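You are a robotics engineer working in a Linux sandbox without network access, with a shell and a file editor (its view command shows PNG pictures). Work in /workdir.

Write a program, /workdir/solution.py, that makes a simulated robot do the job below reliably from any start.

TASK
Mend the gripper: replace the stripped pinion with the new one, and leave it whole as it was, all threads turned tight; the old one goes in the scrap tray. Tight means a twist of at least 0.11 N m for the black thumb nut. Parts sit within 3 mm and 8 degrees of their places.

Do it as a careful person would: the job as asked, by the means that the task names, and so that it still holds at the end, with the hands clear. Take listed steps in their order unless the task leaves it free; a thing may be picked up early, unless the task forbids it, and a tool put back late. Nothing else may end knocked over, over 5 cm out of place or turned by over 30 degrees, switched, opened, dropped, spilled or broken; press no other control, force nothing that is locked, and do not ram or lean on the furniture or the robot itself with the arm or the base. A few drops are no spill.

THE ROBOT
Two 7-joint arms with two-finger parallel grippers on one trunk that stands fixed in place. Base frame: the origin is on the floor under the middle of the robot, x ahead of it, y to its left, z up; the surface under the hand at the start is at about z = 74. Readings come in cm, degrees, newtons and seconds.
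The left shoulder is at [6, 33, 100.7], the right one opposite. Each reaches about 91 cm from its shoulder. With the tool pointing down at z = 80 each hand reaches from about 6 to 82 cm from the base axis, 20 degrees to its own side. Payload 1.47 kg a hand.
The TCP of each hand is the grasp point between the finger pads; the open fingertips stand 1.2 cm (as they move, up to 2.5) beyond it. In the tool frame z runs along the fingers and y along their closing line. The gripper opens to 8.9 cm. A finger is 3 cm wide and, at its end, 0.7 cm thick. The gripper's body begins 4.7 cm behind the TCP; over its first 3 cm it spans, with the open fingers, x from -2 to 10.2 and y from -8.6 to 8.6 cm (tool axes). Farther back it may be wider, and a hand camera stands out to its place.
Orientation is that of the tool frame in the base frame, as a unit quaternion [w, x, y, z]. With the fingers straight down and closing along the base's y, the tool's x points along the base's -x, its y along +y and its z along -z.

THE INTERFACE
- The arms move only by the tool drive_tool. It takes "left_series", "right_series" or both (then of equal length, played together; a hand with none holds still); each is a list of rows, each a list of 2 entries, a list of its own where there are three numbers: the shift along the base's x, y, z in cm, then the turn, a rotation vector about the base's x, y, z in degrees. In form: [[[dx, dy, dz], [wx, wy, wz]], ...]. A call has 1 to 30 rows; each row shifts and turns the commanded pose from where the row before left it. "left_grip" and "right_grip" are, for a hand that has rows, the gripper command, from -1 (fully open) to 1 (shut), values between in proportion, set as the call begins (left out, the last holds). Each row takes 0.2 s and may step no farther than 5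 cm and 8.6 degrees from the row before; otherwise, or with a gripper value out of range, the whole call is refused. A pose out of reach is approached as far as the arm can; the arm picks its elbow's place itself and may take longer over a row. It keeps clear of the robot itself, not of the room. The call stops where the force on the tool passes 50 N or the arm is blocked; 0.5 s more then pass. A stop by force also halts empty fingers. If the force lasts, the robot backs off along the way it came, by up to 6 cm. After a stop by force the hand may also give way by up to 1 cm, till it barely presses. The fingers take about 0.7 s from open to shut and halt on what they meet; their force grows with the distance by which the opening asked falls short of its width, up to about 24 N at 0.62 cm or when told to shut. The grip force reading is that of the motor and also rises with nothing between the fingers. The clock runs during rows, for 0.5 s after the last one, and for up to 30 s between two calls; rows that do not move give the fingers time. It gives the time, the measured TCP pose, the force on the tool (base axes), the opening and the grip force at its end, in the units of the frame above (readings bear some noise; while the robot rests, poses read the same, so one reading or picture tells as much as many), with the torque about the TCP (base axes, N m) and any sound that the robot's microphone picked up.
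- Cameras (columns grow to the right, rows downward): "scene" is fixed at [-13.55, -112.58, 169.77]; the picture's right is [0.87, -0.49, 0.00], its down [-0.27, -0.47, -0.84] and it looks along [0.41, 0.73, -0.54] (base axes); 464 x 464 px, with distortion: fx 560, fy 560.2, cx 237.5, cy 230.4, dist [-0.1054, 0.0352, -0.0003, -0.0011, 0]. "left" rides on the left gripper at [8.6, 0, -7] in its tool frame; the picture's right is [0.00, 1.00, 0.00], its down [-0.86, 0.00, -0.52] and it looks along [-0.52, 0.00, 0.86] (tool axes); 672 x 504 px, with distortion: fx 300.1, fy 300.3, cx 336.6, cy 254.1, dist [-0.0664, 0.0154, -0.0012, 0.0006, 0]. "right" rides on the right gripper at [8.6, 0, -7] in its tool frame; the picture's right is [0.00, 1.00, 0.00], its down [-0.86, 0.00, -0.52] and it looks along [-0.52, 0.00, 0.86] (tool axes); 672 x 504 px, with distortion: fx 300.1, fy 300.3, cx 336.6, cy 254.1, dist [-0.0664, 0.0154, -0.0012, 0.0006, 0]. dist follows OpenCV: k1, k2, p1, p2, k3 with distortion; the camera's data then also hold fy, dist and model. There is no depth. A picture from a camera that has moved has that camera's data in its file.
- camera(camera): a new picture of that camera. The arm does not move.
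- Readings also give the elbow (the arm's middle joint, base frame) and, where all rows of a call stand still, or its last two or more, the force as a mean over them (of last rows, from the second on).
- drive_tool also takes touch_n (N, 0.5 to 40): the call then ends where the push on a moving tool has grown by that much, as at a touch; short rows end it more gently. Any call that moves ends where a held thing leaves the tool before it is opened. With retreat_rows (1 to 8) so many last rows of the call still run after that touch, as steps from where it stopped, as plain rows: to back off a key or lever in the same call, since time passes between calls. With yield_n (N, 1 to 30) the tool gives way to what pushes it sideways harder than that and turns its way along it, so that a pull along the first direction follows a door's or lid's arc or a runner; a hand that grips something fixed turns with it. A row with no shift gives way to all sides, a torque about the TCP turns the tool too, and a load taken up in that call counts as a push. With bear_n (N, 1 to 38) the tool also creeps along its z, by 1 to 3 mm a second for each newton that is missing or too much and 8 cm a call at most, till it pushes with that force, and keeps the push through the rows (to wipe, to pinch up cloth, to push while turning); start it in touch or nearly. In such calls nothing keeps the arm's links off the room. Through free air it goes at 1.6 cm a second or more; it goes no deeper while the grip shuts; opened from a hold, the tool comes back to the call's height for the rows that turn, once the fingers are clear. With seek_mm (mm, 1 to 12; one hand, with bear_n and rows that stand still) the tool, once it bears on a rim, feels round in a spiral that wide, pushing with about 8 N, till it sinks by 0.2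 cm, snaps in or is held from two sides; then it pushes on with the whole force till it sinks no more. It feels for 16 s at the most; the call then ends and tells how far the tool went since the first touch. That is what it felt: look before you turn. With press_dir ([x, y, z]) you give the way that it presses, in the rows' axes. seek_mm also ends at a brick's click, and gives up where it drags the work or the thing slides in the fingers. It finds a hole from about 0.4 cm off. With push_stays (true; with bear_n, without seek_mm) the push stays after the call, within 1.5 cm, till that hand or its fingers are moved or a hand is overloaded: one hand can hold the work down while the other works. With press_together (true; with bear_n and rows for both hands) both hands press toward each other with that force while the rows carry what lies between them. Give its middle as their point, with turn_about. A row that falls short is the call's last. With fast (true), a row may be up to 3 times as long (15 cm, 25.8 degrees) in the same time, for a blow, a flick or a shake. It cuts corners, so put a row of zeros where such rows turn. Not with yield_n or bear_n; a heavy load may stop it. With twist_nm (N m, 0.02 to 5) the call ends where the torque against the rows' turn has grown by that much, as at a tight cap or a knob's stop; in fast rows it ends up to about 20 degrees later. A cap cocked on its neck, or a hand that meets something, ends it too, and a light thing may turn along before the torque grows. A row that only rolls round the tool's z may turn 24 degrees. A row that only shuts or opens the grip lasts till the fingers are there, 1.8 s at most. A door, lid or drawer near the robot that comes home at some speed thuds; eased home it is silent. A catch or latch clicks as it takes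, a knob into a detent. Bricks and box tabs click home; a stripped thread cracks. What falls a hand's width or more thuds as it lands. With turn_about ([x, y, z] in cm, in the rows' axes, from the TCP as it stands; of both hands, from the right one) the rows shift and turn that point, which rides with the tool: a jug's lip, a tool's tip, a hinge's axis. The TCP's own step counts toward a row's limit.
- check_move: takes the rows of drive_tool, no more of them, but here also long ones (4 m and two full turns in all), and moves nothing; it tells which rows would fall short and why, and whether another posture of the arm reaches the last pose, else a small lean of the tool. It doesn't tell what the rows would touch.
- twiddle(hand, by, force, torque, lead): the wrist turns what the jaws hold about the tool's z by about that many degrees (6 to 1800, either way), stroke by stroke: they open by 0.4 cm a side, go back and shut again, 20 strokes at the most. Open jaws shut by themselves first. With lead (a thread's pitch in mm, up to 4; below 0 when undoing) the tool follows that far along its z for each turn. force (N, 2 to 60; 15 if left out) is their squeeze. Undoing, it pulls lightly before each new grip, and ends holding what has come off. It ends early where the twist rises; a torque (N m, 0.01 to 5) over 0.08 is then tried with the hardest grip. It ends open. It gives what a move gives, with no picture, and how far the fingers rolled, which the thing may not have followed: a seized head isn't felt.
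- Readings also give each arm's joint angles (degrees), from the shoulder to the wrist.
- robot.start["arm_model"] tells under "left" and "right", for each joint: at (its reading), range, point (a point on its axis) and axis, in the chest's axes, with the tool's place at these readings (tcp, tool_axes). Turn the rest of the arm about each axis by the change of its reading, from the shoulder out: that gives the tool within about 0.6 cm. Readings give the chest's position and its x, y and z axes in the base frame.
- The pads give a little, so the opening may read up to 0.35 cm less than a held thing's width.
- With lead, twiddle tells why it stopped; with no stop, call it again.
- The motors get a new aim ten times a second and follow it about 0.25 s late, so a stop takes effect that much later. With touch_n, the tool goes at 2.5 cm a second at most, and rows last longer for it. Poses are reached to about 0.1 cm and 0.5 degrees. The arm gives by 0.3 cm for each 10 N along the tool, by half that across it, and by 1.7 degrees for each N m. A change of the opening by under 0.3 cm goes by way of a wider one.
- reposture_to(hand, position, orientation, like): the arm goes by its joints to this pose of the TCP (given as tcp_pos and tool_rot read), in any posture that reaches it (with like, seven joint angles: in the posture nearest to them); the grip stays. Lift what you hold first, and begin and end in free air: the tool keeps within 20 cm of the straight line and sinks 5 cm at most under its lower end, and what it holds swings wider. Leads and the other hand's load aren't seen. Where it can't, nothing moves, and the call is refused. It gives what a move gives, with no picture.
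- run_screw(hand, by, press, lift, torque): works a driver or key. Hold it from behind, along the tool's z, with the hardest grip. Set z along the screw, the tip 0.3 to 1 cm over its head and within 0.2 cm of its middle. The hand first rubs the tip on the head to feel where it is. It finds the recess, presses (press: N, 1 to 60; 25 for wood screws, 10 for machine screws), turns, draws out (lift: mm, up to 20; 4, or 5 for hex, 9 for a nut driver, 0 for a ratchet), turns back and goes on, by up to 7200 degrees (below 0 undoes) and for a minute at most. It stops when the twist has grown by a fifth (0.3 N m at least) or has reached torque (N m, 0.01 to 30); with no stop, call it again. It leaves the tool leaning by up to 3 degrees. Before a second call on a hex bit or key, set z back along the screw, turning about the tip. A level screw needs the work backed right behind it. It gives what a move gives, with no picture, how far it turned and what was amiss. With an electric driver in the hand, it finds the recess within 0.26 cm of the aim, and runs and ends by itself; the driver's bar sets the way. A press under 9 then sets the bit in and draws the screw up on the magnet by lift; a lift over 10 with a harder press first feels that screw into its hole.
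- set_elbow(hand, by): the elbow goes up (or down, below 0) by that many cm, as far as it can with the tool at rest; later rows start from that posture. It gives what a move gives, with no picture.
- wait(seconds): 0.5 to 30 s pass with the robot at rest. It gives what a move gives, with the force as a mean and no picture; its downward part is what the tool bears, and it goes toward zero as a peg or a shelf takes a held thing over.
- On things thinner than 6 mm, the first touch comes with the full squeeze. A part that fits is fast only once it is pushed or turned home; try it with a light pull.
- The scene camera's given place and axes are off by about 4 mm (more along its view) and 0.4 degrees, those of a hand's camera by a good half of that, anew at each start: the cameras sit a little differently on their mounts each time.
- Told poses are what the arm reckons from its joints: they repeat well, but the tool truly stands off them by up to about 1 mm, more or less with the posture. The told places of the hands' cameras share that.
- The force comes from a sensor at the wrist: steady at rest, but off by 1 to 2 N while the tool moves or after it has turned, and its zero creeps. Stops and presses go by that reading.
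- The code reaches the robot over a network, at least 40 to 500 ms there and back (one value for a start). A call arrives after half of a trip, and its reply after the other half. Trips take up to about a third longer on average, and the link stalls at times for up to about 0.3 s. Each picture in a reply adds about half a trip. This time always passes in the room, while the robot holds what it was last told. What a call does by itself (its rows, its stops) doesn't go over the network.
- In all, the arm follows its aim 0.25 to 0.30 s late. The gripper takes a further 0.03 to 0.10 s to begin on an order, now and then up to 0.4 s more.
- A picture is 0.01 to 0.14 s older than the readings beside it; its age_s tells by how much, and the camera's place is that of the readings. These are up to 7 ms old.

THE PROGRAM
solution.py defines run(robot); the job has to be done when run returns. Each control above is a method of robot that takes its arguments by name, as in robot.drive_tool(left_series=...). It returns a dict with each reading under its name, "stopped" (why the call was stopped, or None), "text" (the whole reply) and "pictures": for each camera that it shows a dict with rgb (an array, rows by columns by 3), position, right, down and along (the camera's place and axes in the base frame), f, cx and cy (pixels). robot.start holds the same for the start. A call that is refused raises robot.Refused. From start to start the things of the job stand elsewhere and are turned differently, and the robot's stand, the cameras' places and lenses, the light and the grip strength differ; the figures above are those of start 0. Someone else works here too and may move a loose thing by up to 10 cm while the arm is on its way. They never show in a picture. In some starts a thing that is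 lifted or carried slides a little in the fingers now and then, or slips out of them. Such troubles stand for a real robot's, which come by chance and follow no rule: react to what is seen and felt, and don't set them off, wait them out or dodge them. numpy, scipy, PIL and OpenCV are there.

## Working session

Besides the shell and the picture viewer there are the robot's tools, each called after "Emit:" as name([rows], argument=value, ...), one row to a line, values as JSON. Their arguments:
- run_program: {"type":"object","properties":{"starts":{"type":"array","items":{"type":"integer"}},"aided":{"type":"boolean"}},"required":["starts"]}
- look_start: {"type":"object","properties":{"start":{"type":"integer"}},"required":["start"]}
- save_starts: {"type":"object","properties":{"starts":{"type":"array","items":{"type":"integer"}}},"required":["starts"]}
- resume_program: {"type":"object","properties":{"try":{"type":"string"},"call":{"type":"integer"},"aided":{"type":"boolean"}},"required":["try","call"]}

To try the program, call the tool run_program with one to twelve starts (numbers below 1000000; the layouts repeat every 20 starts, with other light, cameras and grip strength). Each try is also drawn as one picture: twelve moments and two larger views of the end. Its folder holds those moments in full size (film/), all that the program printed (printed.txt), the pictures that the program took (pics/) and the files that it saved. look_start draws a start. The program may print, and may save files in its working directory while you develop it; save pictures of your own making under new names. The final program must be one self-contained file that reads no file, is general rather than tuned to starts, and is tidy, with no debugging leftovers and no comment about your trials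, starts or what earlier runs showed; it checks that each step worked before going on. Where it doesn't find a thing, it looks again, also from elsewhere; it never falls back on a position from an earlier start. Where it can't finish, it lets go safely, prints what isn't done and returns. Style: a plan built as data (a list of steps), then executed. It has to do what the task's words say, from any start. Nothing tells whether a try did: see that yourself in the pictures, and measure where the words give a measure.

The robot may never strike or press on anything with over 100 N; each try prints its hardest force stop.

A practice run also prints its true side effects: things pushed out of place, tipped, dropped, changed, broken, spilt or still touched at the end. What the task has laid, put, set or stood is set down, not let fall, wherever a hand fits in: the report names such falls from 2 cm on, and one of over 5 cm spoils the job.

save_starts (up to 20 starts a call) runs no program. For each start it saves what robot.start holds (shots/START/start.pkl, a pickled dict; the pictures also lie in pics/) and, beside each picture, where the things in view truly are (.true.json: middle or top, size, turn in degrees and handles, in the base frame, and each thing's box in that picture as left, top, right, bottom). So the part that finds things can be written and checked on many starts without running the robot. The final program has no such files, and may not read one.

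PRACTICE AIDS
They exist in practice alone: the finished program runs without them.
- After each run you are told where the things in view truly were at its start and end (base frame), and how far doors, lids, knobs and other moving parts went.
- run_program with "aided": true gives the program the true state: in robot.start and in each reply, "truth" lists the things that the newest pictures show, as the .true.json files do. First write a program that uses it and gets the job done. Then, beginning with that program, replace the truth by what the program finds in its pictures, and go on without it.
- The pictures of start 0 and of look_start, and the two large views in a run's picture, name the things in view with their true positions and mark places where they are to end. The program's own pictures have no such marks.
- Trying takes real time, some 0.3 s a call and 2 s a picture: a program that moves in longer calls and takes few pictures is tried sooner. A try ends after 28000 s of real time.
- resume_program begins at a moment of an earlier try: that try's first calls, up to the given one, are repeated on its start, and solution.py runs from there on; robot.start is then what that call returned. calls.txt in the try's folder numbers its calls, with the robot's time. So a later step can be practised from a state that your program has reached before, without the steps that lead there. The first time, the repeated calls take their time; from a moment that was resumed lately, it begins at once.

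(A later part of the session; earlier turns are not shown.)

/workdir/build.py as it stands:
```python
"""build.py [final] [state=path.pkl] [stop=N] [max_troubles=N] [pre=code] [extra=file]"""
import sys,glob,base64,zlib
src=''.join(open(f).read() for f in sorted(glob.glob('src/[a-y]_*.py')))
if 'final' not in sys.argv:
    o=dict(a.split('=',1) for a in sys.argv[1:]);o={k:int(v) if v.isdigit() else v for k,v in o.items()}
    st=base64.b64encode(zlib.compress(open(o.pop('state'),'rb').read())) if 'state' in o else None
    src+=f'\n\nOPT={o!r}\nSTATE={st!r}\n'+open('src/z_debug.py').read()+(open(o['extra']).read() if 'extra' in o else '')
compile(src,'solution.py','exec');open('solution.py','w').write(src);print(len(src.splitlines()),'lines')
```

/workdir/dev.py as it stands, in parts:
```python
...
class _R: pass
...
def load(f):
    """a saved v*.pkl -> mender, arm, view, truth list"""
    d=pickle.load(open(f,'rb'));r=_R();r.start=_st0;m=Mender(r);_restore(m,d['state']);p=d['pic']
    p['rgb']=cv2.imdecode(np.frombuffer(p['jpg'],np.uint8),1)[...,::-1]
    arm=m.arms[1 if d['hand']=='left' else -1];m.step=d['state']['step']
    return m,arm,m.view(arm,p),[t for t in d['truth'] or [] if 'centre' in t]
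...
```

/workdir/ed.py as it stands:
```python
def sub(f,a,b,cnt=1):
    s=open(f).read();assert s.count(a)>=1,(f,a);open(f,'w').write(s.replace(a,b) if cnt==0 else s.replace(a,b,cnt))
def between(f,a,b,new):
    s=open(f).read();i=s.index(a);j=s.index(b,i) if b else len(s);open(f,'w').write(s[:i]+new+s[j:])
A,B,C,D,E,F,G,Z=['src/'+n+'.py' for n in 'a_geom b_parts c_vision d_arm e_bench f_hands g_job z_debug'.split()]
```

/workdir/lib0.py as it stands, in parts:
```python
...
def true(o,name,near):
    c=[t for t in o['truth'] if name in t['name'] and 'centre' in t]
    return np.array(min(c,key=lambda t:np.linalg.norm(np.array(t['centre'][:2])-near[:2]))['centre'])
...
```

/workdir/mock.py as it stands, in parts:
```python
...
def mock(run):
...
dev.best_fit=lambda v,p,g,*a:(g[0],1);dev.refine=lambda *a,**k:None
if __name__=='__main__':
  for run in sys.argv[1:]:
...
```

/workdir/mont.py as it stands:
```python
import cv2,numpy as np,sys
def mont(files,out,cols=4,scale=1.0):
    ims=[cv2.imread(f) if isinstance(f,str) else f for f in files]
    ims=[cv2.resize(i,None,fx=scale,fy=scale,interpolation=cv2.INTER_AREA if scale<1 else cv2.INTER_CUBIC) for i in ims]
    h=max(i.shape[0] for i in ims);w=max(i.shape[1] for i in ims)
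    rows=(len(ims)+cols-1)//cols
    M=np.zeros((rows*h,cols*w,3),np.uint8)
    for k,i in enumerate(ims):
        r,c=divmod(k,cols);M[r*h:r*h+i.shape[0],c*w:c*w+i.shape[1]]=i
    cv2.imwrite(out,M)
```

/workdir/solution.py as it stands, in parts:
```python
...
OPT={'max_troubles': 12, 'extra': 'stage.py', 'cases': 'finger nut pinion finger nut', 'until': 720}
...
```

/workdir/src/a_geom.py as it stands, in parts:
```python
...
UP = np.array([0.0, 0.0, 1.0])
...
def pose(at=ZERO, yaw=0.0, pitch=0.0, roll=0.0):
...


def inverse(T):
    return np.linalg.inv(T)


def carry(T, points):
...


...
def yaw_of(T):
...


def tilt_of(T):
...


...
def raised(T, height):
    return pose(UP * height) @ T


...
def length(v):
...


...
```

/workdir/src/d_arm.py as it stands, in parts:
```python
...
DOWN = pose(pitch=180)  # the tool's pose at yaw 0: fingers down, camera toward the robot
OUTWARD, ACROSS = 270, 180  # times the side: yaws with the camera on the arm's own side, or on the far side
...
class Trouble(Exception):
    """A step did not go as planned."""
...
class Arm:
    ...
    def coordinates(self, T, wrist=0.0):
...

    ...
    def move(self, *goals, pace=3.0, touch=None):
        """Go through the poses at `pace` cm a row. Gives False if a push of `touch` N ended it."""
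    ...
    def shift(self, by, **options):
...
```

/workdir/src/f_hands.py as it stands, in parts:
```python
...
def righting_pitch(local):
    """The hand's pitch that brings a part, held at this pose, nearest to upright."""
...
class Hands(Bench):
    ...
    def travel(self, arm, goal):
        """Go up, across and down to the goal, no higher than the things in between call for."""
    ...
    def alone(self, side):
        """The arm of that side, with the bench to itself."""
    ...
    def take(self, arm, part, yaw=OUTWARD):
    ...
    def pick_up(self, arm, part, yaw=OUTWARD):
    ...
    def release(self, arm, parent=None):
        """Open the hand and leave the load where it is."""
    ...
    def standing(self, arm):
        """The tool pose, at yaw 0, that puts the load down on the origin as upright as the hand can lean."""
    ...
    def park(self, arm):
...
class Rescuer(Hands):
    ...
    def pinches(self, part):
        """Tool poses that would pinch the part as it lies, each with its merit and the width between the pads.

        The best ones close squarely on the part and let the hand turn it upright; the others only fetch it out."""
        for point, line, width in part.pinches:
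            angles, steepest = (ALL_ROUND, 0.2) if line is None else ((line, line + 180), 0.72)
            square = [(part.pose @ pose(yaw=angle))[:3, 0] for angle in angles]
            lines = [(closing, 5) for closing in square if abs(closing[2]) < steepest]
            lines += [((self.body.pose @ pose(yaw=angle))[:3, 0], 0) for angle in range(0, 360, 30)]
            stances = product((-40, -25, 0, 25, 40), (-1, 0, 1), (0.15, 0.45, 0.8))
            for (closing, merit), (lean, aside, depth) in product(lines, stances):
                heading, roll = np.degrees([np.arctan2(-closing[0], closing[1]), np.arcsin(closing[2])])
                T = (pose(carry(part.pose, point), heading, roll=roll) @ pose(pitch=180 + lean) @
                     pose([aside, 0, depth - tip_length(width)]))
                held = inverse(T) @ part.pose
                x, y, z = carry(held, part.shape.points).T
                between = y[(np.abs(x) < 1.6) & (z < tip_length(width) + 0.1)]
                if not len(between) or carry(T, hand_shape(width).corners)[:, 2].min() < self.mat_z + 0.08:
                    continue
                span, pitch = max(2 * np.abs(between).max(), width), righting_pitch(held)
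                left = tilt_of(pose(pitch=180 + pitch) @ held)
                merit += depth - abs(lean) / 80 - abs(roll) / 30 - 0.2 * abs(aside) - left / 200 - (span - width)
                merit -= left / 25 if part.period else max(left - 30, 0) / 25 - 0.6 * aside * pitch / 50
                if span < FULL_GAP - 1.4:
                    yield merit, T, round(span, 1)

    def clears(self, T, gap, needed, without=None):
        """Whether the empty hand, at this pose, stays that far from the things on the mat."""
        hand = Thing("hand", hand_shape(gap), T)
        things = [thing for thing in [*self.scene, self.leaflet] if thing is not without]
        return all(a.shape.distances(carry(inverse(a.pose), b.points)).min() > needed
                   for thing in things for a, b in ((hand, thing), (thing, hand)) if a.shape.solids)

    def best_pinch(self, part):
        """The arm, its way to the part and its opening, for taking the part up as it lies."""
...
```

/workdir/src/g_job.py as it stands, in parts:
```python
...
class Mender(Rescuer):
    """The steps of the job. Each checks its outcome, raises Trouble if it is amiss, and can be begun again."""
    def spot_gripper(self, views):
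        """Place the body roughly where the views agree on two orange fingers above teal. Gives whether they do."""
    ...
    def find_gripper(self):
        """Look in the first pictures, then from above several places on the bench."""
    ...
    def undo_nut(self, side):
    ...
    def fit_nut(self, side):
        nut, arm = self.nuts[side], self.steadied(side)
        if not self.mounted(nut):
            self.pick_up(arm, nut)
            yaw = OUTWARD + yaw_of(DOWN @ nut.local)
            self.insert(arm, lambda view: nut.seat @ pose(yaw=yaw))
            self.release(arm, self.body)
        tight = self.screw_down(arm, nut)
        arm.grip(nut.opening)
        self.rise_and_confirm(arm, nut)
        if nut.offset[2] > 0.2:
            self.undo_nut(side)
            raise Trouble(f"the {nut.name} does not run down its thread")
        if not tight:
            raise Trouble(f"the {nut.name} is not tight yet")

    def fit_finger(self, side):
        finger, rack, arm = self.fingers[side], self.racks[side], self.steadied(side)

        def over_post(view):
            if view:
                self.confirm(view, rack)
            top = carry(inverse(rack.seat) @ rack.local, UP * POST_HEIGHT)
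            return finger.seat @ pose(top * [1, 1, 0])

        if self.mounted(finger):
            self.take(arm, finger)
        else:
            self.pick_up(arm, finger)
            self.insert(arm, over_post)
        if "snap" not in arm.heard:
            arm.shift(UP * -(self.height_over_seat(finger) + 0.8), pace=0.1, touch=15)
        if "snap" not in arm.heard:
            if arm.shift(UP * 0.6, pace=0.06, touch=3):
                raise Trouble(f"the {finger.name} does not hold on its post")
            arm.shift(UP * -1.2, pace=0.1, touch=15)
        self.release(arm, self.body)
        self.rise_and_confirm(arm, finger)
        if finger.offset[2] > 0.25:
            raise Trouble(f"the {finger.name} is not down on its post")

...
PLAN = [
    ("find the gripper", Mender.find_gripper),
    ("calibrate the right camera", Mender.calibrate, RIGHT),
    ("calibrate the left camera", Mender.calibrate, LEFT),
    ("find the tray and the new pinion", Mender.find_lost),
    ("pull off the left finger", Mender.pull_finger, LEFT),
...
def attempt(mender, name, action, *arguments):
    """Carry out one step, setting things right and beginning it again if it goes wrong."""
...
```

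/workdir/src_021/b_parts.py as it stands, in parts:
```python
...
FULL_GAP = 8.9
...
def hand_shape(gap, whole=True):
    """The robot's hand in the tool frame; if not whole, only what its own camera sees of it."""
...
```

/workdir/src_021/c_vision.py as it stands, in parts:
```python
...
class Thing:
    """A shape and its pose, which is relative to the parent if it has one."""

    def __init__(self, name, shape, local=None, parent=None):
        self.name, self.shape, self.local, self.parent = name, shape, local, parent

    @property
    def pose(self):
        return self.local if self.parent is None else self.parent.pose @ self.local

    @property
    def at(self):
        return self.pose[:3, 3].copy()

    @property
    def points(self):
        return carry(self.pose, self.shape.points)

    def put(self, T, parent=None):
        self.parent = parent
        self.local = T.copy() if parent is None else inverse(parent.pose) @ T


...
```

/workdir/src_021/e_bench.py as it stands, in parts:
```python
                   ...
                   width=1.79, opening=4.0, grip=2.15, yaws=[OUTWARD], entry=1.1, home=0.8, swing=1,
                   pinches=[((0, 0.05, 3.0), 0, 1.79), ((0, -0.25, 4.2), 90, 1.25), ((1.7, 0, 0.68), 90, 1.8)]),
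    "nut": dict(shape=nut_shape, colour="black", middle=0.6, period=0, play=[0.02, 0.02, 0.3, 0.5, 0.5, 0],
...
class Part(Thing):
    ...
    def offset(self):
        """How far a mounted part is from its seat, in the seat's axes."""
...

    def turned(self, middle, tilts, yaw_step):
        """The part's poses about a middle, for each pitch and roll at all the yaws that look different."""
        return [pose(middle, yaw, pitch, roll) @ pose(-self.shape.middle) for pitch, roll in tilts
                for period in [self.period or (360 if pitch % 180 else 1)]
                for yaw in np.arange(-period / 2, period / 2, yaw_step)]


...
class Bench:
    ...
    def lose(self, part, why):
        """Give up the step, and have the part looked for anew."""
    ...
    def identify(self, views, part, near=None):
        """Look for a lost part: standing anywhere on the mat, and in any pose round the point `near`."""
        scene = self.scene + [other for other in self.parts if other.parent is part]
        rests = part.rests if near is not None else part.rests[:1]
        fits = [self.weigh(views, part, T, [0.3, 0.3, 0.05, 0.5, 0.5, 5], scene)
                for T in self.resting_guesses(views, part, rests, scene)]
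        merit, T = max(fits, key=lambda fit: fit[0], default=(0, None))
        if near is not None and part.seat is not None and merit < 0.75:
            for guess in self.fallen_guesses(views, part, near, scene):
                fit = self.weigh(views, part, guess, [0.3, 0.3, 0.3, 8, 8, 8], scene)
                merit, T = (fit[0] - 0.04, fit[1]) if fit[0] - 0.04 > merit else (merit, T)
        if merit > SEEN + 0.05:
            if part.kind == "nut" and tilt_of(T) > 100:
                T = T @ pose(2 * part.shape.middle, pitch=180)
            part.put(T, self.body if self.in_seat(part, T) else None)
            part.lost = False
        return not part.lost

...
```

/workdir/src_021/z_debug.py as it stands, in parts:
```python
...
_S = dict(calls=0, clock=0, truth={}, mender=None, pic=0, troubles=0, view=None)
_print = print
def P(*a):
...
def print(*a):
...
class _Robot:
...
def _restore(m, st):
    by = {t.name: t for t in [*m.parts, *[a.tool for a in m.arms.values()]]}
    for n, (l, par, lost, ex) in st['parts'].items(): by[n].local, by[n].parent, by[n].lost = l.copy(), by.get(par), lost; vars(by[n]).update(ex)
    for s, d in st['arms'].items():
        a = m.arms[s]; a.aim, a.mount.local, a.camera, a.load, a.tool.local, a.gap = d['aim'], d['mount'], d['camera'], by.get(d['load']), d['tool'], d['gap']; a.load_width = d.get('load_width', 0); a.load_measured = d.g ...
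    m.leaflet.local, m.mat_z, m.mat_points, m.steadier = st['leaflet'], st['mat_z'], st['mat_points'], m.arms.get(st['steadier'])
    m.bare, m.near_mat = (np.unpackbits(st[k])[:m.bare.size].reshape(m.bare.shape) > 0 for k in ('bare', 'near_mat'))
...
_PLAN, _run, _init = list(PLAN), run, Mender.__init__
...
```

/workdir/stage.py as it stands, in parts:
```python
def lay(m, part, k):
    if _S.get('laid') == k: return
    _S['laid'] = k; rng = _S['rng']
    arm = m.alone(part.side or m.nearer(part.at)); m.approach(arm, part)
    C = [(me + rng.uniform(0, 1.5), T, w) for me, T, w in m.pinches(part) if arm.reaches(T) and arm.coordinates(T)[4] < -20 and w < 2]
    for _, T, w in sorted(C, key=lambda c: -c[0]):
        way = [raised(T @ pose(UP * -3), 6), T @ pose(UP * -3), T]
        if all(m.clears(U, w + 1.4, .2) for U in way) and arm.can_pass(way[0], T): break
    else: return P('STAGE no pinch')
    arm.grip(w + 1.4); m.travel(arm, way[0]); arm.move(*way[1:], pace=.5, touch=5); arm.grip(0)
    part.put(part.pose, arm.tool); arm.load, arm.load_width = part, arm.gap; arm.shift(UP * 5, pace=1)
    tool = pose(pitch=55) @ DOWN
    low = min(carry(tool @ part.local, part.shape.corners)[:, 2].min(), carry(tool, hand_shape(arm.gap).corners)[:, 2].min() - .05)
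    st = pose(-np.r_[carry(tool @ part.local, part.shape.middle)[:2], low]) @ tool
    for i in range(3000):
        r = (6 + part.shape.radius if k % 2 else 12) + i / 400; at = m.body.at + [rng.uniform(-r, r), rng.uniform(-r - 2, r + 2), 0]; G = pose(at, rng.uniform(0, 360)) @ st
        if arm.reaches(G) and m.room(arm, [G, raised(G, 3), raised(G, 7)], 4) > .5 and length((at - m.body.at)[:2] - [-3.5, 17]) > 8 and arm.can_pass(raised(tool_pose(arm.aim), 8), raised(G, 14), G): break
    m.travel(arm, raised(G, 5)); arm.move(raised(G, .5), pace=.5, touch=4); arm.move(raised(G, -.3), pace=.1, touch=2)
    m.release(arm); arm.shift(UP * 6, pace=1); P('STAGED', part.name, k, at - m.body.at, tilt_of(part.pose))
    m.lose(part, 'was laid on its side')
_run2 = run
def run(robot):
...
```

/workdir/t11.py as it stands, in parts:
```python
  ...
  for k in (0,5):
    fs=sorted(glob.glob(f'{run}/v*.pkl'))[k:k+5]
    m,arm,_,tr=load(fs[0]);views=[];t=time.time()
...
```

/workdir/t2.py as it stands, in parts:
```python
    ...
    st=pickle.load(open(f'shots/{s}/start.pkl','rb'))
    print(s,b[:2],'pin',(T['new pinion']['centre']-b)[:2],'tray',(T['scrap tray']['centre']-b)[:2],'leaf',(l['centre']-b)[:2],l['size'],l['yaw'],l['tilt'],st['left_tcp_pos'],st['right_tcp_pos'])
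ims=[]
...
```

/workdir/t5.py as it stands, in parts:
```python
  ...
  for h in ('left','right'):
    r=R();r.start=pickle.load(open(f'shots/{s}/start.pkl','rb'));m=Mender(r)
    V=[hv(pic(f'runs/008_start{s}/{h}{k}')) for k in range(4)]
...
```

Emit:
save_starts(starts=[40,41,42,43,44,45,46,47,48,49,50,51,52,53,54,55,56,57,58,59])

```text
shots/40: start.pkl, pics/000_scene.true.json, pics/000_right.true.json, pics/000_left.true.json
shots/41: start.pkl, pics/000_scene.true.json, pics/000_right.true.json, pics/000_left.true.json
shots/42: start.pkl, pics/000_scene.true.json, pics/000_right.true.json, pics/000_left.true.json
shots/43: start.pkl, pics/000_scene.true.json, pics/000_right.true.json, pics/000_left.true.json
shots/44: start.pkl, pics/000_scene.true.json, pics/000_right.true.json, pics/000_left.true.json
shots/45: start.pkl, pics/000_scene.true.json, pics/000_right.true.json, pics/000_left.true.json
shots/46: start.pkl, pics/000_scene.true.json, pics/000_right.true.json, pics/000_left.true.json
shots/47: start.pkl, pics/000_scene.true.json, pics/000_right.true.json, pics/000_left.true.json
shots/48: start.pkl, pics/000_scene.true.json, pics/000_right.true.json, pics/000_left.true.json
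shots/49: start.pkl, pics/000_scene.true.json, pics/000_right.true.json, pics/000_left.true.json
shots/50: start.pkl, pics/000_scene.true.json, pics/000_right.true.json, pics/000_left.true.json
shots/51: start.pkl, pics/000_scene.true.json, pics/000_right.true.json, pics/000_left.true.json
shots/52: start.pkl, pics/000_scene.true.json, pics/000_right.true.json, pics/000_left.true.json
shots/53: start.pkl, pics/000_scene.true.json, pics/000_right.true.json, pics/000_left.true.json
shots/54: start.pkl, pics/000_scene.true.json, pics/000_right.true.json, pics/000_left.true.json
shots/55: start.pkl, pics/000_scene.true.json, pics/000_right.true.json, pics/000_left.true.json
shots/56: start.pkl, pics/000_scene.true.json, pics/000_right.true.json, pics/000_left.true.json
shots/57: start.pkl, pics/000_scene.true.json, pics/000_right.true.json, pics/000_left.true.json
shots/58: start.pkl, pics/000_scene.true.json, pics/000_right.true.json, pics/000_left.true.json
shots/59: start.pkl, pics/000_scene.true.json, pics/000_right.true.json, pics/000_left.true.json
```

```bash
cd /workdir; nproc; cat > t12.py <<'E'
from dev import *
import dev
from dev import _R
from multiprocessing import Pool
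def a(s):
    r=_R();r.start=pickle.load(open(f'shots/{s}/start.pkl','rb'));m=Mender(r)
    j=json.load(open(f'shots/{s}/pics/000_scene.true.json'));j=j if isinstance(j,list) else j.get('things',j)
    c=[t for t in j if 'body' in t['name']][0]['centre']
    try: m.find_gripper()
    except Exception as e: return s,repr(e)
    return s,(m.body.at-c)[:2].round(1).tolist()
def b(x):
    run,k=x
    fs=sorted(glob.glob(f'{run}/v*.pkl'))[k:k+5]
    m,arm,_,tr=load(fs[0]);views=[]
    for f in fs:
        v=load(f)[2];v.mount=arm.mount;views.append(v)
    ok=m.spot_gripper(views)
    return run[5:],ok,(m.body.at-[t['centre'] for t in tr if 'body' in t['name']][0])[:2].round(1).tolist()
if __name__=='__main__':
  cv2.setNumThreads(0)
  print([a(s) for s in [*range(20),*range(40,60)]])
  print([b((r,k)) for r in sorted(glob.glob('runs/015_start*')) for k in (0,5)])
E
python3 - < t12.py
```

```text
2
[(0, [0.0, -0.0]), (1, [-0.3, 0.5]), (2, [-0.1, -0.7]), (3, [0.0, -0.7]), (4, [-0.1, -0.0]), (5, [-0.1, -0.0]), (6, [0.3, 0.3]), (7, [0.2, -0.4]), (8, [-0.3, -0.0]), (9, [-0.1, 0.1]), (10, [-0.2, 0.1]), (11, [-0.4, -0.4]), (12, [0.3, 0.5]), (13, [-0.2, -0.0]), (14, [0.2, -0.2]), (15, [-0.1, -0.5]), (16, [0.2, 0.2]), (17, [-0.1, -0.0]), (18, [0.2, -0.1]), (19, [-0.1, 0.6]), (40, [-0.3, -0.0]), (41, [-0.3, 0.2]), (42, [-0.1, -0.1]), (43, [-0.3, 0.2]), (44, [-0.4, -0.6]), (45, [-0.4, -0.0]), (46, [-0.3, 0.3]), (47, [-0.1, -0.1]), (48, [-0.6, -0.0]), (49, [-0.1, 0.4]), (50, [0.1, -0.2]), (51, [-0.4, -0.4]), (52, [0.0, -0.4]), (53, [-0.2, -0.0]), (54, [-0.1, -0.2]), (55, [0.2, 0.4]), (56, [-0.4, -0.1]), (57, [-0.1, -0.3]), (58, [0.2, 0.2]), (59, [0.2, -0.0])]
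[('015_start1', True, [0.0, -0.1]), ('015_start1', True, [0.3, 0.2]), ('015_start12', True, [0.0, -0.1]), ('015_start12', True, [0.0, -0.1]), ('015_start14', True, [-0.1, 0.1]), ('015_start14', True, [-0.1, -0.2]), ('015_start15', True, [-0.1, 0.1]), ('015_start15', True, [-0.1, 0.1]), ('015_start16', True, [0.2, 0.2]), ('015_start16', True, [-0.1, -0.1]), ('015_start17', True, [-0.1, -0.0]), ('015_start17', True, [-0.1, -0.0]), ('015_start18', True, [0.2, -0.1]), ('015_start18', True, [-0.1, -0.1]), ('015_start19', True, [-0.1, -0.0]), ('015_start19', True, [-0.1, -0.3]), ('015_start3', True, [0.0, -0.1]), ('015_start3', True, [0.0, -0.1]), ('015_start5', True, [0.2, -0.0]), ('015_start5', True, [0.2, -0.0]), ('015_start6', True, [0.0, -0.0]), ('015_start6', True, [0.0, -0.0]), ('015_start8', True, [0.0, -0.0]), ('015_start8', True, [0.0, -0.0])]
```

```bash
cd /workdir; cat > /tmp/e.py <<'E'
from ed import *
sub(E,'''pinches=[((0, 0.05, 3.0), 0, 1.79), ((0, -0.25, 4.2), 90, 1.25), ((1.7, 0, 0.68), 90, 1.8)]),''',
'''pinches=[((0, 0.05, 3.0), 0, 1.79), ((0, -0.2, 3.9), 0, 1.79),
                            ((0, -0.25, 4.2), 90, 1.25), ((1.7, 0, 0.68), 90, 1.8)]),''')
sub(E,'''            if part.kind == "nut" and tilt_of(T) > 100:
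                T = T @ pose(2 * part.shape.middle, pitch=180)
''','''            if part.kind == "nut" and T[:3, 2] @ [*part.pose[:2, 2], 1] < 0:
                T = T @ part.upturn  # both its ends look alike: go by how it was expected to lie
''')
sub(E,'''    def turned(self''','''    @property
    def upturn(self):
        return pose(2 * self.shape.middle, pitch=180)

    def turned(self''')
sub(Z,"a.load_width = d.get","a.calibrated = True; a.load_width = d.get")
E
python3 - < /tmp/e.py; cat > t13.py <<'E'
from mock import *
m,r=mock('015_start5')
for s in PLAN[4:8]: attempt(m,*s)
def show(p,T):
    p.put(raised(T,m.mat_z-carry(T,p.shape.corners)[:,2].min()))
    try:
        arm,way,gap=m.best_pinch(p);loc=inverse(way[-1])@p.pose
        p.put(loc,None);p.parent=arm.tool;arm.load=p;arm.gap=p.width;S=m.standing(arm);arm.load=None
        print('  ',arm.name[0],arm.coordinates(way[-1])[3:].round(),round(gap,1),'left',round(tilt_of(pose(pitch=180+righting_pitch(loc))@loc)),'need',round(righting_pitch(loc)),'mid',carry(loc,p.shape.middle),'fall',carry(S@loc,p.shape.corners)[:,2].min().round(2))
    except Trouble as e: print(e)
for p,rests in ((m.fingers[1],m.fingers[1].rests[1:]),(m.nuts[1],[(90,0),(180,0)])):
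    T0=p.pose
    for rest in rests:
        print(p.name,rest)
        for yaw in (0,90,180,270): show(p,pose(T0[:3,3]+[0,3,0],yaw,*rest)@pose(-p.shape.middle))
    p.put(T0)
E
python3 - < t13.py
```

```text
left finger (0, 90)
   l [ 90. -40.   0.] 3.2 left 0 need 50 mid [ 1.34 -0.98  2.13] fall 0.0
   l [180.  -0.   0.] 3.2 left 34 need 56 mid [-0.6  -0.98  1.75] fall -0.0
   l [270. -40.   0.] 3.2 left 0 need 50 mid [ 1.34 -0.98  2.13] fall 0.0
   r [ -0. -40.   0.] 3.2 left 0 need 50 mid [ 1.34 -0.98  2.13] fall -0.0
left finger (0, -90)
   l [90. 40. -0.] 3.2 left 5 need -45 mid [-0.75 -0.98  2.17] fall 0.0
   r [-180.   40.   -0.] 3.2 left 5 need -45 mid [-0.75 -0.98  2.17] fall -0.0
   l [270.  40.   0.] 3.2 left 5 need -45 mid [-0.75 -0.98  2.17] fall 0.0
   l [180. -25.   0.] 3.2 left 9 need 56 mid [-0.36  0.98  2.74] fall 0.0
left finger (0, -100)
   l [90. 40. -0.] 3.2 left 15 need -45 mid [-0.67 -0.98  2.77] fall -0.0
   r [-180.   40.   -0.] 3.2 left 15 need -45 mid [-0.67 -0.98  2.77] fall -0.0
   l [270.  40.   0.] 2.5 left 15 need -45 mid [-0.67 -0.98  2.77] fall -0.0
   l [180.  -0.   0.] 3.2 left 44 need 56 mid [-0.52  0.98  2.16] fall 0.0
left finger (-90, 0)
   r [  0. -40.   0.] 3.2 left 0 need 50 mid [2.55 0.   0.5 ] fall 1.03
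   l [ 90. -40.   0.] 3.2 left 0 need 50 mid [2.55 0.   0.5 ] fall 1.03
   r [-0. 40. -0.] 3.2 left 5 need -45 mid [-2.55 -0.    0.5 ] fall 1.98
   l [270. -40.   0.] 3.2 left 0 need 50 mid [2.55 0.   0.5 ] fall 1.03
left finger (110, 0)
   l [180.  -0.   0.] 3.2 left 54 need 56 mid [ 2.81 -0.    1.95] fall 0.41
   l [270. -40.   0.] 3.2 left 14 need 56 mid [ 3.31 -0.    0.09] fall 1.63
   r [  0. -40.   0.] 3.2 left 14 need 56 mid [3.31 0.   0.09] fall 1.63
   l [ 90. -40.   0.] 3.2 left 14 need 56 mid [3.31 0.   0.09] fall 1.63
left nut (90, 0)
   l [180.  -0.   0.] 2.9 left 34 need 56 mid [-1.01 -0.    2.05] fall 0.0
   l [270.  -0.   0.] 2.9 left 34 need 56 mid [-1.01  0.    2.05] fall 0.0
   r [ 0. -0.  0.] 2.9 left 34 need 56 mid [-1.01  0.    2.05] fall 0.0
   l [90. -0.  0.] 2.9 left 34 need 56 mid [-1.01  0.    2.05] fall 0.0
left nut (180, 0)
   l [90. -0. -0.] 2.9 left 124 need 56 mid [-1.    0.    2.04] fall 0.0
   l [315.  -0.   0.] 2.9 left 124 need 56 mid [-1.    0.    2.04] fall 0.0
   l [150.  -0.   0.] 2.9 left 124 need 56 mid [-1.    0.    2.04] fall 0.0
   l [150.   0.   0.] 2.9 left 124 need 56 mid [-1.    0.    2.04] fall 0.0
```

```bash
cd /workdir; cat > /tmp/e.py <<'E'
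from ed import *
sub(F,"product((-40, -25, 0, 25, 40),","product((-40, -33, -25, 0, 25, 40, 48),")
sub(F,'''                if span < FULL_GAP - 1.4:
                    yield merit, T''','''                if span < FULL_GAP - 1.4:
                    yield merit - (left > 110), T''')
between(G,'''        if nut.offset[2] > 0.2:
            self.undo_nut''','    def fit_finger','''        if nut.offset[2] > 0.2:
            self.undo_nut(side)
            raise Trouble(f"the {nut.name} does not run down its thread")
        if not tight:
            self.take(arm, nut)
            if not arm.shift(UP * 1.9, pace=0.1, touch=4):
                self.release(arm, self.body)
                raise Trouble(f"the {nut.name} is not tight yet")
            self.park(arm)
            nut.put(nut.pose @ nut.upturn)
            raise Trouble(f"the {nut.name} has not taken the thread: it needs turning over")

''')
E
python3 - < /tmp/e.py; python3 - < t13.py
```

```text
left finger (0, 90)
   l [270.  48.   0.] 3.2 left 0 need -42 mid [-1.31  0.98  1.78] fall 0.0
   l [180.  -0.   0.] 3.2 left 34 need 56 mid [-0.6  -0.98  1.75] fall -0.0
   l [90. 48.  0.] 3.2 left 0 need -42 mid [-1.31  0.98  1.78] fall 0.0
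   r [-180.   48.    0.] 3.2 left 0 need -42 mid [-1.31  0.98  1.78] fall -0.0
left finger (0, -90)
   l [90. 48. -0.] 3.2 left 0 need -42 mid [-0.82 -0.98  2.2 ] fall -0.0
   r [-180.   48.   -0.] 3.2 left 0 need -42 mid [-0.82 -0.98  2.2 ] fall -0.0
   l [270.  40.   0.] 3.2 left 5 need -45 mid [-0.75 -0.98  2.17] fall 0.0
   l [180. -33.   0.] 3.2 left 1 need 56 mid [-0.31  0.98  2.79] fall -0.0
left finger (0, -100)
   l [90. 48. -0.] 3.2 left 7 need -45 mid [-0.73 -0.98  2.81] fall -0.0
   r [-180.   48.   -0.] 3.2 left 7 need -45 mid [-0.73 -0.98  2.81] fall -0.0
   l [270.  40.   0.] 2.5 left 15 need -45 mid [-0.67 -0.98  2.77] fall -0.0
   l [180.  -0.   0.] 3.2 left 44 need 56 mid [-0.52  0.98  2.16] fall 0.0
left finger (-90, 0)
   r [ -0. -33.   0.] 3.2 left 1 need 56 mid [2.68 0.   0.82] fall 1.02
   l [ 90. -33.   0.] 3.2 left 1 need 56 mid [2.68 0.   0.82] fall 1.02
   r [-0. 40. -0.] 3.2 left 5 need -45 mid [-2.55 -0.    0.5 ] fall 1.98
   l [270. -40.   0.] 3.2 left 0 need 50 mid [2.55 0.   0.5 ] fall 1.03
left finger (110, 0)
   l [180.  -0.   0.] 3.2 left 54 need 56 mid [ 2.81 -0.    1.95] fall 0.41
   l [270. -40.   0.] 3.2 left 14 need 56 mid [ 3.31 -0.    0.09] fall 1.63
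   r [  0. -40.   0.] 3.2 left 14 need 56 mid [3.31 0.   0.09] fall 1.63
   l [ 90. -40.   0.] 3.2 left 14 need 56 mid [3.31 0.   0.09] fall 1.63
left nut (90, 0)
   l [180.  -0.   0.] 2.9 left 34 need 56 mid [-1.01 -0.    2.05] fall 0.0
   l [270.  -0.   0.] 2.9 left 34 need 56 mid [-1.01  0.    2.05] fall 0.0
   r [ 0. -0.  0.] 2.9 left 34 need 56 mid [-1.01  0.    2.05] fall 0.0
   l [90. -0.  0.] 2.9 left 34 need 56 mid [-1.01  0.    2.05] fall 0.0
left nut (180, 0)
   l [75. 48.  0.] 2.9 left 87 need -45 mid [-1.    0.    2.34] fall 2.34
   l [225.  48.  -0.] 2.9 left 87 need -45 mid [-1.    0.    2.34] fall 2.34
   l [240.  48.   0.] 2.9 left 87 need -45 mid [-1.   -0.    2.34] fall 2.34
   l [240.  48.   0.] 2.9 left 87 need -45 mid [-1.   -0.    2.34] fall 2.34
```

```bash
cd /workdir; sed -n 60,168p src/a_geom.py; grep -n "corners)\[:, 2\]" src/*.py stage.py
```

```text
def level(T):
    return pose(T[:3, 3], yaw_of(T))


def raised(T, height):
    return pose(UP * height) @ T


def wrap(angle, period=360.0):
    return (angle + period / 2) % period - period / 2


def length(v):
    return np.linalg.norm(v, axis=-1)


# ---------------------------------------------------------------- shapes of the parts


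def box(x0, x1, y0, y1):
    return np.array([[x0, y0], [x1, y0], [x1, y1], [x0, y1]], float)


def circle(radius, x=0.0, y=0.0, corners=24):
    a = np.arange(corners) * 2 * np.pi / corners
    return np.c_[x + radius * np.cos(a), y + radius * np.sin(a)]


def rounded(half_x, half_y, radius):
    a = np.radians(np.add.outer([0, 90, 180, 270], [0, 22.5, 45, 67.5, 90])).ravel()
    signs = np.repeat([[1, 1], [-1, 1], [-1, -1], [1, -1]], 5, axis=0)
    return signs * [half_x - radius, half_y - radius] + radius * np.c_[np.cos(a), np.sin(a)]


class Shape:
    """Convex solids that hide what lies behind them, and sample points on the edges that show."""

    def __init__(self, spacing=0.25):
        self.spacing = spacing
        self.solids = []
        self.corners = np.zeros((0, 3))
        self.samples = np.zeros((0, 13))  # point, tangent, both face normals, is a crease

    @cached_property
    def middle(self):
        return (self.corners.min(axis=0) + self.corners.max(axis=0)) / 2

    @cached_property
    def radius(self):
        return length(self.corners - self.middle).max()

    @cached_property
    def points(self):
        return np.vstack([self.corners, self.samples[:, :3]])

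    @cached_property
    def skin(self):
        """Points spread evenly just under the surface."""
        points = np.random.default_rng(0).uniform(self.corners.min(axis=0), self.corners.max(axis=0), (4000, 3))
        return points[np.abs(self.distances(points) + 0.1) < 0.1][:150]

    def edge(self, a, b, normal1=UP, normal2=UP, crease=True):
        a, b = np.array(a, float), np.array(b, float)
        count = max(1, int(length(b - a) / self.spacing + 0.37))
        points = a + np.outer((np.arange(count) + 0.5) / count, b - a)
        rest = np.r_[(b - a) / length(b - a), normal1, normal2, crease]
        self.samples = np.vstack([self.samples, np.c_[points, np.tile(rest, (count, 1))]])

    def outline(self, polygon, z, normal=UP):
        for a, b in zip(polygon, np.roll(polygon, -1, axis=0)):
            self.edge([*a, z], [*b, z], normal, normal)

    def prism(self, polygon, low, high, axes=(0, 1, 2), edges="top side bottom", solid=True):
        """A counter-clockwise convex polygon in two of the axes, drawn out along the third."""
        frame = np.eye(3)[list(axes)]
        along = np.roll(polygon, -1, axis=0) - polygon
        normals = np.c_[along[:, 1], -along[:, 0], 0 * along[:, 0]] / length(along)[:, None] @ frame
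        bottom, top = (np.c_[polygon, np.full(len(polygon), z)] @ frame for z in (low, high))
        for i, normal in enumerate(normals):
            j = (i + 1) % len(polygon)
            if "top" in edges:
                self.edge(top[i], top[j], normal, frame[2])
            if "bottom" in edges:
                self.edge(bottom[i], bottom[j], normal, -frame[2])
            if "side" in edges:
                self.edge(bottom[i], top[i], normal, normals[i - 1], normal @ normals[i - 1] < 0.8)
        self.corners = np.vstack([self.corners, bottom, top])
        if solid:
            self.solids.append((np.vstack([normals, frame[2], -frame[2]]),
                                np.r_[np.sum(normals * bottom, axis=1), high, -low]))

    def hides(self, eye, points):
        """Which of the points have one of the solids between them and the eye (own frame)."""
        hidden = np.zeros(len(points), bool)
        near = length(np.cross(eye - points, eye - self.middle)) < self.radius * length(eye - points)
        points = points[near]
        for normals, offsets in self.solids if len(points) else ():
            start = points @ normals.T - offsets + 0.01
            rate = (eye - points) @ normals.T
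            cross = -start / np.where(np.abs(rate) < 1e-9, 1e-9, rate)
            enter = np.where(rate < -1e-9, cross, 0).max(axis=1)
            leave = np.where(rate >= -1e-9, cross, 1).min(axis=1)
            hidden[near] |= enter < leave
        return hidden

    def distances(self, points):
        """About how far each point lies outside the solids (own frame)."""
        return np.min([(points @ normals.T - offsets).max(axis=1) for normals, offsets in self.solids], axis=0)

src/e_bench.py:213:            poses = [raised(T, self.mat_z - carry(T, part.shape.corners)[:, 2].min())
src/f_hands.py:152:        lowest = min(carry(tool @ part.local, part.shape.corners)[:, 2].min(),
src/f_hands.py:153:                     carry(tool, hand_shape(arm.gap).corners)[:, 2].min() - 0.05)
src/f_hands.py:300:                if not len(between) or carry(T, hand_shape(width).corners)[:, 2].min() < self.mat_z + 0.08:
stage.py:14:    low = min(carry(tool @ part.local, part.shape.corners)[:, 2].min(), carry(tool, hand_shape(arm.gap).corners)[:, 2].min() - .05)
```

```bash
cd /workdir; ls -ld --time-style=full-iso src_013 src_015 src_021 runs/01[3-9]_* runs/02*  | awk '{print $7,$9}' | cut -c1-8,19- | sort | tr '\n' ';'; ls -l --time-style=full-iso solution.py stage.py; for d in runs/015_* ; do tail -1 $d/calls.txt; done | tr '\n' ';'
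```

```text
00:21:59 runs/013_start7;00:28:17 runs/013_start4;00:30:33 runs/013_start2;00:38:23 runs/014_start0;00:38:41 runs/014_start1;00:41:30 src_013;02:14:11 runs/015_start16;02:15:13 runs/015_start8;02:23:21 runs/015_start5;02:24:07 runs/015_start18;02:26:33 runs/015_start1;02:27:19 runs/015_start6;02:29:09 runs/015_start14;02:37:29 runs/015_start12;02:37:40 runs/015_start3;02:44:20 runs/015_start19;02:47:56 runs/015_start15;02:52:03 runs/015_start17;02:53:24 src_015;04:11:19 runs/016_start17;04:25:18 runs/017_start17;04:43:05 runs/018_start17;05:08:15 runs/019_start17;05:23:17 runs/020_start17;05:29:51 src_021;05:36:07 runs/021_start38;05:42:33 runs/021_start30;05:48:24 runs/021_start33;05:52:31 runs/021_start31;05:52:50 runs/021_start21;05:53:40 runs/021_start29;06:06:13 runs/021_start34;06:13:56 runs/021_start24;06:15:53 runs/021_start20;06:17:02 runs/021_start35;06:21:03 runs/021_start22;06:22:35 runs/021_start27;23:32:07 runs/013_start9;23:33:07 runs/013_start0;23:49:31 runs/013_start10;23:50:45 runs/013_start13;23:51:02 runs/013_start11;-rw-r--r-- 1 agent agent 92526 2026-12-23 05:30:17.657744032 +0000 solution.py
-rw-r--r-- 1 agent agent  2490 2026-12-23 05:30:17.611926290 +0000 stage.py
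558 1224.2 s reposture_to;611 1377.0 s reposture_to;607 1216.0 s reposture_to;743 1406.4 s reposture_to;828 1884.6 s reposture_to;720 1517.1 s reposture_to;542 1157.9 s reposture_to;732 1350.4 s reposture_to;703 1429.6 s reposture_to;626 1150.2 s reposture_to;566 1193.5 s reposture_to;541 998.5 s reposture_to;
```

```bash
cd /workdir; cat > /tmp/e.py <<'E'
from ed import *
sub(A,'''    def distances(self''','''    def lowest(self, T):
        """The height of the lowest corner at this pose."""
        return carry(T, self.corners)[:, 2].min()

    def distances(self''')
sub(E,"carry(T, part.shape.corners)[:, 2].min()","part.shape.lowest(T)")
sub(F,'''min(carry(tool @ part.local, part.shape.corners)[:, 2].min(),
                     carry(tool, hand_shape(arm.gap).corners)[:, 2].min() - 0.05)''','min(part.shape.lowest(tool @ part.local), hand_shape(arm.gap).lowest(tool) - 0.05)')
between(F,'                if not len(between) or','    def clears','''                if not len(between) or hand_shape(width).lowest(T) < self.mat_z + 0.08:
                    continue
                span, righted = max(2 * np.abs(between).max(), width), pose(pitch=righting_pitch(held)) @ DOWN
                tilt = tilt_of(righted @ held)
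                fall = max(part.shape.lowest(righted @ held) - hand_shape(width).lowest(righted), 0)
                merit += depth - abs(lean) / 80 - abs(roll) / 30 - 0.2 * abs(aside) - (span - width) - 0.7 * fall
                merit -= max(tilt - (0 if part.period else 30), 0) / 22 + (tilt > 110)
                if span < FULL_GAP - 1.4:
                    yield merit, T, round(span, 1)

''')
E
python3 - < /tmp/e.py; sed -i 's/(m.nuts\[1\],\[(90,0),(180,0)\]))/(m.nuts[1],[(90,0),(180,0)]),(m.new_pinion,[(115,0),(180,0)]))/' t13.py; python3 - < t13.py
```

```text
left finger (0, 90)
   l [270.  48.   0.] 3.2 left 0 need -42 mid [-1.31  0.98  1.78] fall 0.0
   l [180.  -0.   0.] 3.2 left 34 need 56 mid [-0.6  -0.98  1.75] fall -0.0
   l [90. 48.  0.] 3.2 left 0 need -42 mid [-1.31  0.98  1.78] fall 0.0
   r [-180.   48.    0.] 3.2 left 0 need -42 mid [-1.31  0.98  1.78] fall -0.0
left finger (0, -90)
   l [90. 48. -0.] 3.2 left 0 need -42 mid [-0.82 -0.98  2.2 ] fall -0.0
   r [-180.   48.   -0.] 3.2 left 0 need -42 mid [-0.82 -0.98  2.2 ] fall -0.0
   l [270.  40.   0.] 3.2 left 5 need -45 mid [-0.75 -0.98  2.17] fall 0.0
   l [180. -33.   0.] 3.2 left 1 need 56 mid [-0.31  0.98  2.79] fall -0.0
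left finger (0, -100)
   l [90. 48. -0.] 3.2 left 7 need -45 mid [-0.73 -0.98  2.81] fall -0.0
   r [-180.   48.   -0.] 3.2 left 7 need -45 mid [-0.73 -0.98  2.81] fall -0.0
   l [270.  40.   0.] 2.5 left 15 need -45 mid [-0.67 -0.98  2.77] fall -0.0
   l [180.  -0.   0.] 3.2 left 44 need 56 mid [-0.52  0.98  2.16] fall 0.0
left finger (-90, 0)
   r [  0. -33.   0.] 3.2 left 1 need 56 mid [1.68 0.   0.82] fall 0.19
   l [ 90. -33.   0.] 3.2 left 1 need 56 mid [1.68 0.   0.82] fall 0.19
   l [180.  -0.   0.] 3.2 left 34 need 56 mid [2.72 0.   2.42] fall -0.0
   l [270. -33.   0.] 3.2 left 1 need 56 mid [1.68 0.   0.82] fall 0.19
left finger (110, 0)
   l [180.  -0.   0.] 3.2 left 54 need 56 mid [ 2.81 -0.    1.95] fall 0.41
   l [90. 48. -0.] 3.1 left 17 need -45 mid [0.24 0.25 2.93] fall 0.0
   r [  0. -33.   0.] 3.1 left 21 need 56 mid [-0.55 -0.25  2.83] fall 0.0
   l [270.  48.   0.] 3.1 left 17 need -45 mid [0.24 0.25 2.93] fall 0.0
left nut (90, 0)
   l [180.  -0.   0.] 2.9 left 34 need 56 mid [-1.01 -0.    2.05] fall 0.0
   l [270.  -0.   0.] 2.9 left 34 need 56 mid [-0.01  0.    2.05] fall 0.62
   r [ 0. -0.  0.] 2.9 left 34 need 56 mid [-1.01  0.    2.05] fall 0.0
   l [90. -0.  0.] 2.9 left 34 need 56 mid [-1.01  0.    2.05] fall 0.0
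left nut (180, 0)
   l [255. -33.   0.] 2.9 left 91 need 56 mid [ 1.   -0.    2.34] fall 1.44
   l [270. -33.   0.] 2.9 left 91 need 56 mid [1.   0.   2.34] fall 1.44
   l [180. -33.   0.] 2.2 left 91 need 56 mid [1.   0.   2.34] fall 1.44
   l [255. -33.   0.] 2.9 left 91 need 56 mid [ 1.   -0.    2.34] fall 1.44
new pinion (115, 0)
   l [180. -25.   0.] 3.8 left 34 need 56 mid [0.84 0.   2.01] fall 0.44
   l [270. -25.   0.] 4.5 left 34 need 56 mid [-0.15 -0.    2.01] fall 0.0
   l [180.  25.  -0.] 4.5 left 45 need -45 mid [0.16 0.   2.01] fall 0.64
   l [90. -0.  0.] 4.5 left 59 need 56 mid [-0.23 -0.    2.02] fall 0.0
new pinion (180, 0)
   l [270. -40.   0.] 4.5 left 84 need 56 mid [0.54 0.   2.31] fall 0.23
   l [255. -40.   0.] 4.5 left 84 need 56 mid [ 0.54 -0.    2.31] fall 0.23
   l [240. -40.   0.] 4.5 left 84 need 56 mid [ 0.54 -0.    2.31] fall 0.23
   l [255. -40.   0.] 4.5 left 84 need 56 mid [ 0.54 -0.    2.31] fall 0.23
```

```bash
cd /workdir; cat > /tmp/e.py <<'E'
from ed import *
import pickle
S='stage.py'
sub(S,"and w < 2]","and w < 2\n         and (part.kind != 'finger' or k % 2 or (pose(pitch=55) @ DOWN @ inverse(T) @ part.pose)[2, 1] < -.5)]")
cases={41:'nut',44:'nut',45:'finger',58:'cover'}
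tab={tuple(pickle.load(open(f'shots/{s}/start.pkl','rb'))['left_tcp_pos']):c for s,c in cases.items()}
between(S,'_run2 = run',None,f'''def askew(m, k):
    if _S.get('laid') == k: return
    _S['laid'] = k; part = m.cover
    arm = m.alone(1 if part.at[1] > m.body.at[1] else -1); m.pick_up(arm, part, ACROSS)
    x, y, turn = ((.8, .5, 8), (-1.6, 1.2, -20), (-2.6, 2.2, 35))[k]
    yaw = 180 * round((ACROSS + yaw_of(DOWN @ part.local)) / 180)
    G = m.body.pose @ part.seat @ pose([x, y, 0], yaw + turn) @ inverse(part.local)
    m.travel(arm, raised(G, 4)); arm.move(G, pace=.15, touch=2); m.release(arm); arm.shift(UP * 6, pace=1); P('STAGED cover', k)
    m.lose(part, 'was laid askew')
CASES = {tab!r}
_run2 = run
def run(robot):
    seed = int(np.asarray(robot.start['pictures']['left']['rgb']).sum()); _S['rng'] = np.random.default_rng(seed)
    kind = ([c for at, c in CASES.items() if length(np.subtract(at, robot.start['left_tcp_pos'])) < .1] + ['full'])[0]; P('CASE', kind); _print('CASE', kind)
    if kind == 'full': return _run2(robot)
    get = dict(finger=lambda m: m.fingers[1], nut=lambda m: m.nuts[1], pinion=lambda m: m.new_pinion).get(kind)
    lays = lambda n: [(f'lay {{k}}', lambda m, k: lay(m, get(m), k), k) for k in range(n)]
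    new = PLAN[:4] + dict(finger=[PLAN[4]] + lays(4) + [PLAN[15]], nut=[PLAN[4], PLAN[7]] + lays(2)[seed // 7 % 2:][:1] + [PLAN[12]], pinion=lays(2),
                          cover=PLAN[4:9] + [(f'lay {{k}}', askew, k) for k in range(3)] + [PLAN[11]])[kind] + PLAN[-1:]
    PLAN[:] = new; _PLAN[:] = new
    _note = _Robot.note
    def note(s, o):
        _note(s, o)
        if _S['clock'] > OPT.get('until', 750): raise SystemError('time')
    _Robot.note = note
    _run2(robot)
''')
E
python3 - < /tmp/e.py; grep CASES stage.py | head -1; sed -i 's/^if __name__.*/if __name__=="__main__":/' mock.py; python3 mock.py 015_start5 2>&1 | tail -12 | cut -c1-400
```

```text
CASES = {(40.21, 22.91, 106.63): 'nut', (39.13, 24.68, 109.17): 'nut', (43.56, 25.28, 105.09): 'finger', (41.23, 20.84, 104.58): 'cover'}
015_start5 True 325 [('left fing', -11, 8, -180, 0.0), ('right fin', -11, -8, 90, 0.0), ('right nut', -11, -15, 90, 0.0), ('left nut', -16, 13, -90, 0.0), ('cover', -15, -23, -180, 0.4)]
```

```bash
cd /workdir; cp -r src src_022; python3 build.py max_troubles=12 extra=stage.py until=1250
```

```text
1881 lines
```

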